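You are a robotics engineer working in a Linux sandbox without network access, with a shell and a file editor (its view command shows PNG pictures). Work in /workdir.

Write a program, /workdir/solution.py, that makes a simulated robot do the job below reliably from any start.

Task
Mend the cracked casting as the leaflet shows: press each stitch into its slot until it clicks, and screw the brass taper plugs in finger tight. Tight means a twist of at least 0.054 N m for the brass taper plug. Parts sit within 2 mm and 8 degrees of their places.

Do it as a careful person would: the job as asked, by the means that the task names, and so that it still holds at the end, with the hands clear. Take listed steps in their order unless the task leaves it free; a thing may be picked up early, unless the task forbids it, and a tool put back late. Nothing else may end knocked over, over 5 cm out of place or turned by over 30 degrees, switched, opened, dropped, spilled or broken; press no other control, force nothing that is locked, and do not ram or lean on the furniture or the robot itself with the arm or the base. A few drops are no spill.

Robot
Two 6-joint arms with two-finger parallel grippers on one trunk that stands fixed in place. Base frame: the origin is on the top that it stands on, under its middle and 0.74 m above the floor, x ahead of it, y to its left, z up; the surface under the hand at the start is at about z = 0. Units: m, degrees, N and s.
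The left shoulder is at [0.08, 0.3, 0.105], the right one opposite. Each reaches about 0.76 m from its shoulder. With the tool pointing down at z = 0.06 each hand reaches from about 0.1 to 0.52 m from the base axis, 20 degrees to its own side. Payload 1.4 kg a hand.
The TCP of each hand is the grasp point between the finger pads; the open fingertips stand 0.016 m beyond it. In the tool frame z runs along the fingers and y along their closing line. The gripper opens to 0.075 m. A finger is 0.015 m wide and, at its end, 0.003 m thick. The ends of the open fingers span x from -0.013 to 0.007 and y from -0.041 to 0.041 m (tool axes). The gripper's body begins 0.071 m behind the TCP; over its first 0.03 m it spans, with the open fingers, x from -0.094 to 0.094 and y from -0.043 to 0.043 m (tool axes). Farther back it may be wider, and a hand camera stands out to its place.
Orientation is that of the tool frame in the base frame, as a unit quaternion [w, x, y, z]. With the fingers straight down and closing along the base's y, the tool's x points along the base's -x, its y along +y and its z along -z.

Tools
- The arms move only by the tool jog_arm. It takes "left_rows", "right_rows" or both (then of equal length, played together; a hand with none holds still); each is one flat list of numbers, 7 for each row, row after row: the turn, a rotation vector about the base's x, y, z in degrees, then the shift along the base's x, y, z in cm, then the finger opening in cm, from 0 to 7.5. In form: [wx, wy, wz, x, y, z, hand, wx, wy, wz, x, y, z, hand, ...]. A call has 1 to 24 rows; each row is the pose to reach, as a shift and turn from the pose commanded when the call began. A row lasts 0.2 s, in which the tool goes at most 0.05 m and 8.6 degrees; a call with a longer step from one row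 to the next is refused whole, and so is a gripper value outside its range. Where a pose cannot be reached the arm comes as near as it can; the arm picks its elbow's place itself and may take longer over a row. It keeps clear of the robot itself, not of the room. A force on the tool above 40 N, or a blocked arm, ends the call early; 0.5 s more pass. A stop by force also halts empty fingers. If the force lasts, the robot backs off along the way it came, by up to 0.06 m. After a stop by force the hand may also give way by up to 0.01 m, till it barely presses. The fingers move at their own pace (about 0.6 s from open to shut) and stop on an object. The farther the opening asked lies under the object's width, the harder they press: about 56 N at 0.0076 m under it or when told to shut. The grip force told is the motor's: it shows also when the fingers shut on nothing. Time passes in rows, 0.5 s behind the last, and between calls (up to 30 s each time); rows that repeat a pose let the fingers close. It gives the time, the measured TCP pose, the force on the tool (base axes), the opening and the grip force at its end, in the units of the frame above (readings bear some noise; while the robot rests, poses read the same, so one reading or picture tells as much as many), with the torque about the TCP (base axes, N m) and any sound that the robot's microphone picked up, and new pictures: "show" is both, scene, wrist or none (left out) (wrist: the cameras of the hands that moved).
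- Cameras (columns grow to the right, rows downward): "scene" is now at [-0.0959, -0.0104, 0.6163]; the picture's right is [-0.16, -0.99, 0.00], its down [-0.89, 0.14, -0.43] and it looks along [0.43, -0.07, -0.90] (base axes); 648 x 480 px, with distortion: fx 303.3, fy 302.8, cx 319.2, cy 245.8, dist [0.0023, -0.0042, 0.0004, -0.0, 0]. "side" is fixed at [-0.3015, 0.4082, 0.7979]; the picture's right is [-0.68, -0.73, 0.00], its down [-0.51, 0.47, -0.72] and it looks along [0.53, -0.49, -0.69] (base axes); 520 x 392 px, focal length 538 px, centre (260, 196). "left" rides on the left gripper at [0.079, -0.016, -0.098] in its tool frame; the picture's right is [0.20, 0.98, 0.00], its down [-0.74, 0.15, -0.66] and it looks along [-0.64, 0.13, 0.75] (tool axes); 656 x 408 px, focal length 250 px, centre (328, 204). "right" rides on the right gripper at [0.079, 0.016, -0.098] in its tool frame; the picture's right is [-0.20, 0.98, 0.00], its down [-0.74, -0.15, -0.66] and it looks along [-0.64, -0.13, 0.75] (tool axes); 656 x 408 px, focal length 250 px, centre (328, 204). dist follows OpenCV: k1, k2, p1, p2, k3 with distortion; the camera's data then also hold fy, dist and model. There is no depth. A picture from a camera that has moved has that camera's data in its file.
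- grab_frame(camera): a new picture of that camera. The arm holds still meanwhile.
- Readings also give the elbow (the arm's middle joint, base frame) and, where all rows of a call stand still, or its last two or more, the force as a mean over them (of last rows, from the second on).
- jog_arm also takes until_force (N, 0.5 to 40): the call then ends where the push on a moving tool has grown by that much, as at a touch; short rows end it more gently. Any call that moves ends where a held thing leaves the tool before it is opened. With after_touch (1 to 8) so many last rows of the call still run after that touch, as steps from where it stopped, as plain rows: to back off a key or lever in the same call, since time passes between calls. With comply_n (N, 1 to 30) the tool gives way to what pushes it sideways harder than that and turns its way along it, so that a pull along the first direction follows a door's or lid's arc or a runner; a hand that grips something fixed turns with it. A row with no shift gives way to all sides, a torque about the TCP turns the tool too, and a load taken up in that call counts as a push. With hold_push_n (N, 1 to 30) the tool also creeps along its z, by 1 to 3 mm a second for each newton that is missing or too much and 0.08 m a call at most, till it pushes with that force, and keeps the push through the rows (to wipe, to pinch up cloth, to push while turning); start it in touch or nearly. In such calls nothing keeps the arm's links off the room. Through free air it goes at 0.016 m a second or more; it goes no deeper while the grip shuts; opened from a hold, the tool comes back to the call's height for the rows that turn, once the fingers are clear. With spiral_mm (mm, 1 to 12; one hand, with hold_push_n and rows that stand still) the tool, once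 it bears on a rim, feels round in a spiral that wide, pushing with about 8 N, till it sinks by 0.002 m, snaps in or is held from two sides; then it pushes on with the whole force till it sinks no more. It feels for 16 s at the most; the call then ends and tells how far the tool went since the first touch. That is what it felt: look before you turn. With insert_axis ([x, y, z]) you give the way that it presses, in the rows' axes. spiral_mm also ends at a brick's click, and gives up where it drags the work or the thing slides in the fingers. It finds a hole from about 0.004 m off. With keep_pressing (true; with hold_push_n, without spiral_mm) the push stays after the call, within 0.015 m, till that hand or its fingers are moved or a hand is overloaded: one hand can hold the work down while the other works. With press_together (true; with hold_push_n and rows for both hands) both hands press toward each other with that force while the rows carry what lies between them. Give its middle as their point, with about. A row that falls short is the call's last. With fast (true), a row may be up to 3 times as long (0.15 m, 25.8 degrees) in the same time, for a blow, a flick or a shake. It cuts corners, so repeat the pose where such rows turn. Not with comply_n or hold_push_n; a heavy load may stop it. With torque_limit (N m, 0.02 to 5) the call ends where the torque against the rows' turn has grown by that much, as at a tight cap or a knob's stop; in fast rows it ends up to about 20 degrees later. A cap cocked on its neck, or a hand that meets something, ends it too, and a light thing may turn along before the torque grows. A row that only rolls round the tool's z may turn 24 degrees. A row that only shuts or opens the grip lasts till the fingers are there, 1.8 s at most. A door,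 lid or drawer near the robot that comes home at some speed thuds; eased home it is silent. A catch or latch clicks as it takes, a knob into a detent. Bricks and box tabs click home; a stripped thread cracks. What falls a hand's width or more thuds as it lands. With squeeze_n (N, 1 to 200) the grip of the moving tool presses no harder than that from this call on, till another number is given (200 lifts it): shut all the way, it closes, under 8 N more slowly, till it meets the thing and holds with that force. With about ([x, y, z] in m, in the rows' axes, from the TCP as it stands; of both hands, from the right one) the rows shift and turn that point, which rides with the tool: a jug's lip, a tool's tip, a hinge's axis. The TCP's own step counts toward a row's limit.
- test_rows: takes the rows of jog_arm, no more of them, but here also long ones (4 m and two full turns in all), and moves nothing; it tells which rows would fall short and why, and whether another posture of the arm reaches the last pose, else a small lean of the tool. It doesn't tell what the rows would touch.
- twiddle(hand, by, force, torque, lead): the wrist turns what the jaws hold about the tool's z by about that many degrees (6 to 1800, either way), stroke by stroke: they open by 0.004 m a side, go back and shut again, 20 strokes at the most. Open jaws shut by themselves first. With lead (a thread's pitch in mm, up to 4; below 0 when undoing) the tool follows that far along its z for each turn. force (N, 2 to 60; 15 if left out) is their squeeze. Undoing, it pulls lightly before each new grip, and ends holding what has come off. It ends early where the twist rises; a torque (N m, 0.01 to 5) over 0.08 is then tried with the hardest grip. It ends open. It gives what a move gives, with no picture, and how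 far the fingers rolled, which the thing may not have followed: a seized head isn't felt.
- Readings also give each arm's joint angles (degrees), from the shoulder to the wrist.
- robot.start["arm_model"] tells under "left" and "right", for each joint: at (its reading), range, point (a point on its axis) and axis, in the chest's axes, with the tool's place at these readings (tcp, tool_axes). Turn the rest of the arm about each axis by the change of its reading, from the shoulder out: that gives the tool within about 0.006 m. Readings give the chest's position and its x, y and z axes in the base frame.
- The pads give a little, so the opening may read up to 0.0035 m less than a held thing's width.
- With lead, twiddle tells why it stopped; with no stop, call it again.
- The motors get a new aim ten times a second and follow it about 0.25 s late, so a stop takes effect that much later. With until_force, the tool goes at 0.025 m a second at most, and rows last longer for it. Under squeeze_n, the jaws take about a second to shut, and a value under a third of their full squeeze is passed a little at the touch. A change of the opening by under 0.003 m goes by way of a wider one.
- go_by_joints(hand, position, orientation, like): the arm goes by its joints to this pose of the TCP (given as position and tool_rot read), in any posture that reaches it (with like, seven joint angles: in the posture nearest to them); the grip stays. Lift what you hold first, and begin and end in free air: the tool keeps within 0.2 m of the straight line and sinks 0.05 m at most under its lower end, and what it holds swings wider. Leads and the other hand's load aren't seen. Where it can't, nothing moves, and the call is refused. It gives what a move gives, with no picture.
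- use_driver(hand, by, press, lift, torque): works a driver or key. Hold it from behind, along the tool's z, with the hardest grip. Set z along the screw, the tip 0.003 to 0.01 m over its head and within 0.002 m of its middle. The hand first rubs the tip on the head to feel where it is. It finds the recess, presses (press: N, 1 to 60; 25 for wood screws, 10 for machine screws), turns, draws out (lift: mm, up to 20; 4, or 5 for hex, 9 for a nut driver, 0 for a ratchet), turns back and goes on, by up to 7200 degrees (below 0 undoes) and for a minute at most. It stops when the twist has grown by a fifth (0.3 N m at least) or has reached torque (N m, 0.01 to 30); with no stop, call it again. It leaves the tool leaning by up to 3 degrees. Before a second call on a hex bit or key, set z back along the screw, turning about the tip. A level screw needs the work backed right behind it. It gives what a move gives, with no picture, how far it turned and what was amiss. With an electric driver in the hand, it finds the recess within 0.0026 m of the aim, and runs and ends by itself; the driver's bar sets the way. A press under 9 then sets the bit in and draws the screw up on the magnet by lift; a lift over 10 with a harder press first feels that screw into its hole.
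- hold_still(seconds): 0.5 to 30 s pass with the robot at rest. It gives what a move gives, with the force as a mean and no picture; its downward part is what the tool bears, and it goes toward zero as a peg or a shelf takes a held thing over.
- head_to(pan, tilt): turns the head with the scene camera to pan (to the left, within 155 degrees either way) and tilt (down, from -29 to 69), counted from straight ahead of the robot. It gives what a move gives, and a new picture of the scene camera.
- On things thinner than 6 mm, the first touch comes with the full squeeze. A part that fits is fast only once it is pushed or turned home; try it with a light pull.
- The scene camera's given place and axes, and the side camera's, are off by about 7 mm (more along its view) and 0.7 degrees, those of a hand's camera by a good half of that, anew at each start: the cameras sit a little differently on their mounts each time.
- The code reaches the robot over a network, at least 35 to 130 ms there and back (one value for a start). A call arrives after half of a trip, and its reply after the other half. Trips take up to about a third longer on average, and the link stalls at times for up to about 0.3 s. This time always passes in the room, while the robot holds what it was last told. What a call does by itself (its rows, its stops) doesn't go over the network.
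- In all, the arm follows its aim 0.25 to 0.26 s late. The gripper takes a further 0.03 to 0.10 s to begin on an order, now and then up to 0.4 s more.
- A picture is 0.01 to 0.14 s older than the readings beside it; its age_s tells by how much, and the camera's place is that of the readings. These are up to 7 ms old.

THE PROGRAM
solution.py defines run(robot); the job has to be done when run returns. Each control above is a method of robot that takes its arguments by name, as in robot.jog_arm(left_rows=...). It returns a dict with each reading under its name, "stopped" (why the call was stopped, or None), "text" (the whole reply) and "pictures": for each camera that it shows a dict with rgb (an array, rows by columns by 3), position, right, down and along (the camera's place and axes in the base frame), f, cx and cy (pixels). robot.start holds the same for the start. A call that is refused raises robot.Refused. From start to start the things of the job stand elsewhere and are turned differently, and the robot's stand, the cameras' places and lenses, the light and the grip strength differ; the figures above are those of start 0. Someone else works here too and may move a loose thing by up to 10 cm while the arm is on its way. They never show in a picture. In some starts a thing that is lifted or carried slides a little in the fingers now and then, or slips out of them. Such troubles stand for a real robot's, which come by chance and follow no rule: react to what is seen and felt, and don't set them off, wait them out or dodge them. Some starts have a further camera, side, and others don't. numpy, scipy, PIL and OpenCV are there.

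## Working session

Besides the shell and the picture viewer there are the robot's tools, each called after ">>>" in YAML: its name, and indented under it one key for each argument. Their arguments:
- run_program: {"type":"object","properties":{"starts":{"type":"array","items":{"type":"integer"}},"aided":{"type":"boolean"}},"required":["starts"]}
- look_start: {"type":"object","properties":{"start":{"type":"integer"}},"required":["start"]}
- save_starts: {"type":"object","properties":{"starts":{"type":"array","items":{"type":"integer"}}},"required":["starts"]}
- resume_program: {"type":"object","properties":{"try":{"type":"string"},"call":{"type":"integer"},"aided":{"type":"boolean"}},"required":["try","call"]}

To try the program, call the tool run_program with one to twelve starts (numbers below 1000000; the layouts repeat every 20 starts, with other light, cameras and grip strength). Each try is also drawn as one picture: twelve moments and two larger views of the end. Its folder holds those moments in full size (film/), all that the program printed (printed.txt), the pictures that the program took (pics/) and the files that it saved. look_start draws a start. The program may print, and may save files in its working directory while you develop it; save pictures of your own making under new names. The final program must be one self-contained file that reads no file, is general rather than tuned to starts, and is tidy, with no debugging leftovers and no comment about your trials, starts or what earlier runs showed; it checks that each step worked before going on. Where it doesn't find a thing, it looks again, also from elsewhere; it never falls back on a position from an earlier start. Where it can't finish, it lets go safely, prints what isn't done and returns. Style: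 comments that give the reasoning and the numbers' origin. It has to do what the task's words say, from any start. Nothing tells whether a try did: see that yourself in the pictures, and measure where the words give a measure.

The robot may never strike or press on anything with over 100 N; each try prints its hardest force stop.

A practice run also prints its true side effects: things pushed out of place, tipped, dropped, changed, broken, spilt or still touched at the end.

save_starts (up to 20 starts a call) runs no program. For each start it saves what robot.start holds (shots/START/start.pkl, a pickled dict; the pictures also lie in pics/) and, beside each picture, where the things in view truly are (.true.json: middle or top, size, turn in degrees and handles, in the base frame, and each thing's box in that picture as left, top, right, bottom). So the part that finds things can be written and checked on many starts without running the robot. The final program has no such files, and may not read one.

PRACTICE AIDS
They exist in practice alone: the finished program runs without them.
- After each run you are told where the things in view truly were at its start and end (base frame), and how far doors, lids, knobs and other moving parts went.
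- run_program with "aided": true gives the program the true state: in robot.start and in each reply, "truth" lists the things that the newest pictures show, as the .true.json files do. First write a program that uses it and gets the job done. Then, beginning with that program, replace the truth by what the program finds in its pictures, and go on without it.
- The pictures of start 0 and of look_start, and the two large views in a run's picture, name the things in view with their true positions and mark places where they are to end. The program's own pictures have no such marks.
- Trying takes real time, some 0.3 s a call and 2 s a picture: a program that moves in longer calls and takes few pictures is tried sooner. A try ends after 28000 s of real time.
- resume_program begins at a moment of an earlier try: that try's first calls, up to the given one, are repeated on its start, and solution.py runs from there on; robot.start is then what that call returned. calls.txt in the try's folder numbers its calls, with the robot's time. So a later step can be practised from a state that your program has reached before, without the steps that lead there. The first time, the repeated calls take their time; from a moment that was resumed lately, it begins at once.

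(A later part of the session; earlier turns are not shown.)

View /tmp/s114.png

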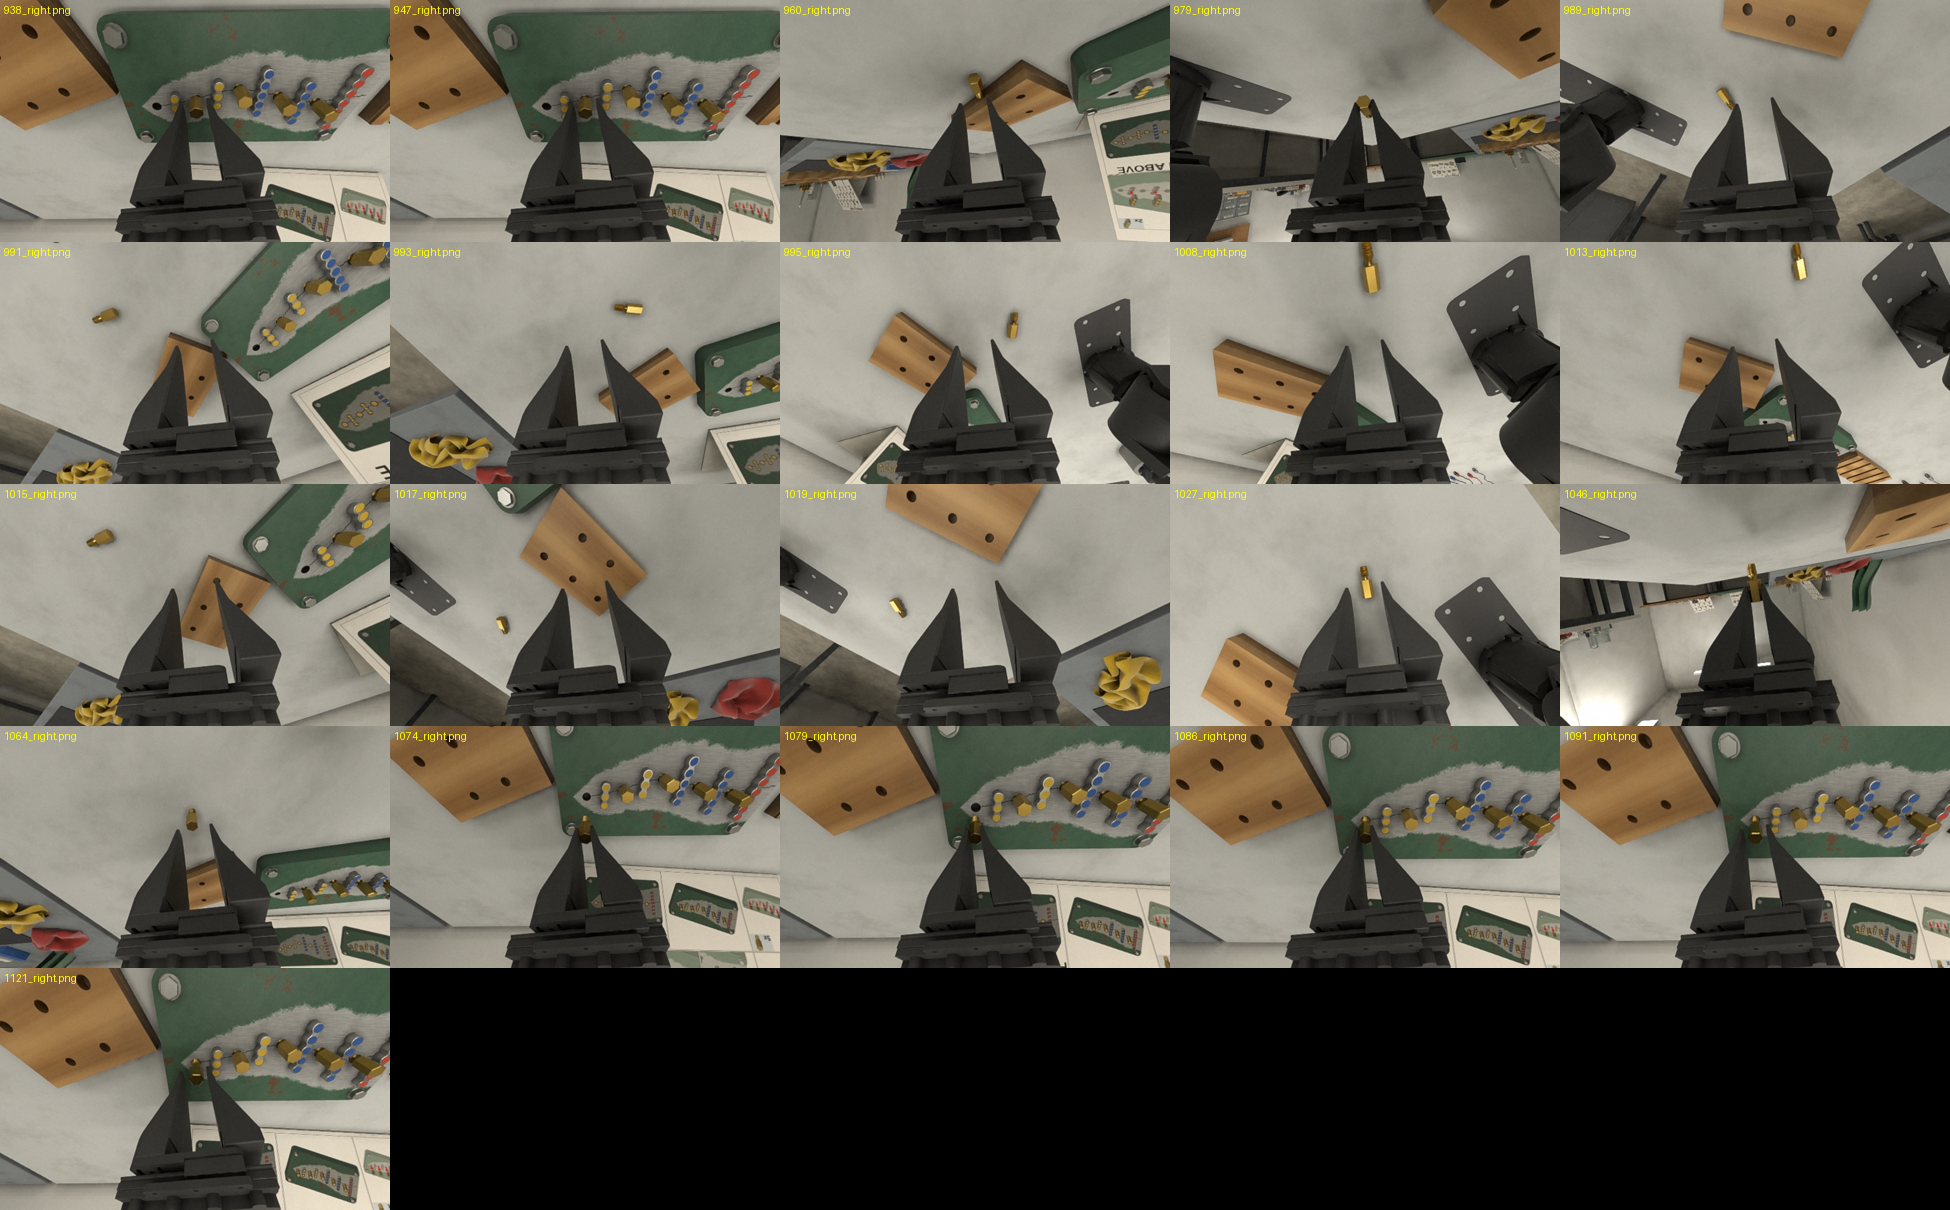

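```bash
cd /workdir && sed -n 2095,2209p solution.py; sed -n 880,975p runs/041_start114/calls.txt | tr '\n' ';'
```

```text
            other is not part and distances(corners(part.box()), [other.box()]).min() < 35 * MM for other in wanted)]
        return (move_aside(bench, self.hands, in_the_way) or next_move(bench, self.hands, index)
                or move_aside(bench, self.hands, neighbours + wanted) or drag_free(bench, self.hands, wanted))

    def fill(self, index):
        kind, fresh_starts = PLACES[index][0], 0
        for _ in range(20):
            move = self.choose(index)
            if move is None:
                if fresh_starts == 2:
                    raise Trouble(f"no {kind} part was found that a hand can take")
                fresh_starts += 1
                self.start_afresh(kind)
                continue
            try:
                if move.way == "drag":
                    self.drag(move)
                elif move.way == "set down" and self.pick(move):
                    self.put_down(move.hand, move.target)
                elif move.way == "insert" and self.pick(move):
                    heard = len(move.hand.sounds)
                    self.insert(move.hand, move.target)
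                    return self.screw(move.hand, index) if kind == "plug" else self.press(move.hand, index, heard)
            except (Trouble, self.robot.Refused) as trouble:
                print(f"Place {index + 1}: {trouble}; trying again.")
                self.let_go()
                self.find_anew(move.part, move.hand)
        raise Trouble("twenty moves were not enough")

    def start_afresh(self, kind):
        """Forget all that is known of the loose parts of a kind, and what has failed, and look for them anew."""
        bench, wanted = self.bench, self.bench.loose(kind)
        bench.parts, bench.failed, bench.missed = [part for part in bench.parts if part not in wanted], [], []
        self.survey(near=wanted[0].middle() if wanted else bench.casting[:3, 3])
        self.park()

    def let_go(self):
        """Get the working hand free and empty; what it holds goes to a free spot, or else straight down."""
        hand = self.working
        if hand is None:
            return
        hand.goal = hand.where()
        height = next((height for height in (HOVER, HOVER / 2) if hand.reaches(raised(hand.goal, height), 0)), 0)
        with suppress(Trouble):
            if hand.held and hand.gap > 4 * MM and not hand.push(raised(hand.goal, height), PULL):
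                with suppress(Trouble):
                    return self.put_down(hand, spot_for(self.bench, hand))
                hand.touch(raised(hand.goal, -hand.goal[2, 3]))
        self.release(hand, min(max(hand.gap + 8 * MM, 19 * MM), WIDE_OPEN))
        with suppress(Trouble):
            hand.rise(height)


def free_yaw(kind):
    """By how many degrees a part may be turned about its own z between the pads."""
    return 12 if kind == "plug" else 1


def turned_like(kind, frame, other):
    """A round hole takes a plug any way round, so it keeps the turn about its axis that it was given."""
    return frame @ pose(rotation=rot_z(heading(other[:3, 0] @ frame[:3, :3]))) if kind == "plug" else frame


def ends_of(kind):
    return grid([0], [0], [0, PLUG_LENGTH]) if kind == "plug" else lobe_centres(kind, STITCH_HEIGHT)[[0, -1]]


def find_in_fingers(hand, view):
    """The held part's pose in the tool frame, or None if the camera can't make it out.

    Between flat pads it can only slide, and turn about the closing line.
    """
    kind, closing, flip = hand.held.part.kind, hand.held.move.grasp.closing, pose(rotation=DOWN)
    view, shape, last = copy.copy(view), part_shape(kind), flip @ hand.held.frame
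    view.camera = flip @ hand.mount
    if not shape.faces(view, last):
        return None
    pad, sigma = carry(flip, PAD), spread((4, 1, 4), 1 + 2 * closing ** 2 + Z_AXIS * free_yaw(kind))
    for turns, span in (([0], 8), (range(-30, 31, 6), 24)):
        frames = [about(pad, rot_y(turn * DEG)) @ frame for frame in look_alikes(kind, last) for turn in turns]
        tries = [(*slide(view, shape, frame, span), frame) for frame in frames]
        _, start, frame = max(tries, key=lambda found: found[0] - 0.2 * norm(offset(found[1], last) / spread(60, 200)))
        fit = fit_pose([(view, shape)], frame, sigma, (4, 3, 2, 2), start)
        if fit.matched > max(0.55 * fit.in_sight, 9):
            return flip @ fit.frame
    return None


def gone(bench, part, views):
    """Whether views that should show a part do not."""
    sights = sights_of(bench, part, views, 8)
    return len(sights) >= 2 and max(score for score, _, _ in sights) < FOUND


def run(robot):
    job, done = Job(robot), 0
    try:
        job.find_big_things()
        job.hands = [hand for hand in job.hands if job.calibrate(hand)]
        if not job.hands:
            raise Trouble("neither hand's camera found the casting")
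        job.survey()
        while done < len(PLACES):
            job.fill(done)
            done += 1
    except Exception as trouble:  # whatever has gone wrong, the hands must still be taken clear
        print(f"Stopped: {trouble}.")
    try:
        if done < len(PLACES):
            job.let_go()
        job.park()
    except (Trouble, robot.Refused) as trouble:
        print(f"The hand could not be taken clear: {trouble}.")
    left = [f"{kind} (place {k + 1})" for k, (kind, _) in enumerate(PLACES) if k >= done]
    print("Not done: " + ", ".join(left) if left else "All five stitches clicked home, and all five plugs are tight.")
880 1475.8 s jog_arm;881 1477.1 s jog_arm;882 1478.5 s jog_arm;883 1479.4 s jog_arm;884 1480.2 s go_by_joints;885 1481.6 s jog_arm;886 1482.5 s jog_arm;887 1484.1 s jog_arm;888 1484.2 s test_rows;889 1484.4 s test_rows;890 1484.5 s test_rows;891 1484.6 s test_rows;892 1484.7 s test_rows;893 1484.8 s test_rows;894 1484.8 s test_rows;895 1485.0 s test_rows;896 1485.1 s test_rows;897 1488.3 s jog_arm;898 1489.6 s jog_arm;899 1490.6 s jog_arm;900 1490.8 s test_rows;901 1492.0 s jog_arm;902 1493.1 s jog_arm;903 1496.4 s jog_arm;904 1497.6 s jog_arm;905 1498.8 s jog_arm;906 1499.9 s jog_arm;907 1500.9 s jog_arm;908 1502.5 s jog_arm;909 1503.3 s go_by_joints;910 1503.4 s test_rows;911 1505.2 s jog_arm;912 1508.6 s jog_arm;913 1508.6 s test_rows;914 1509.4 s go_by_joints;915 1509.5 s test_rows;916 1513.5 s jog_arm;917 1514.5 s jog_arm;918 1516.0 s jog_arm;919 1517.1 s jog_arm;920 1519.8 s jog_arm;921 1521.0 s jog_arm;922 1522.0 s jog_arm;923 1523.3 s jog_arm;924 1524.1 s go_by_joints;925 1524.3 s test_rows;926 1527.3 s jog_arm;927 1528.3 s jog_arm;928 1532.4 s jog_arm;929 1533.3 s jog_arm;930 1535.9 s jog_arm;931 1536.8 s jog_arm;932 1540.5 s jog_arm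;933 1541.5 s jog_arm;934 1542.0 s test_rows;935 1542.0 s test_rows;936 1542.1 s test_rows;937 1542.2 s test_rows;938 1542.3 s test_rows;939 1542.4 s test_rows;940 1542.5 s test_rows;941 1542.6 s test_rows;942 1542.8 s test_rows;943 1542.8 s test_rows;944 1545.0 s jog_arm;945 1545.8 s jog_arm;946 1546.8 s jog_arm;947 1547.8 s jog_arm;948 1549.2 s jog_arm;949 1549.4 s test_rows;950 1551.2 s jog_arm;951 1552.2 s jog_arm;952 1556.1 s jog_arm;953 1557.0 s jog_arm;954 1560.4 s jog_arm;955 1561.4 s jog_arm;956 1563.2 s jog_arm;957 1564.2 s jog_arm;958 1564.6 s test_rows;959 1564.7 s test_rows;960 1564.8 s test_rows;961 1565.0 s test_rows;962 1570.0 s jog_arm;963 1572.6 s jog_arm;964 1573.5 s jog_arm;965 1574.5 s jog_arm;966 1574.7 s test_rows;967 1575.9 s jog_arm;968 1577.0 s jog_arm;969 1580.2 s jog_arm;970 1581.4 s jog_arm;971 1582.6 s jog_arm;972 1583.8 s jog_arm;973 1584.8 s jog_arm;974 1586.3 s jog_arm;975 1587.1 s go_by_joints;
```

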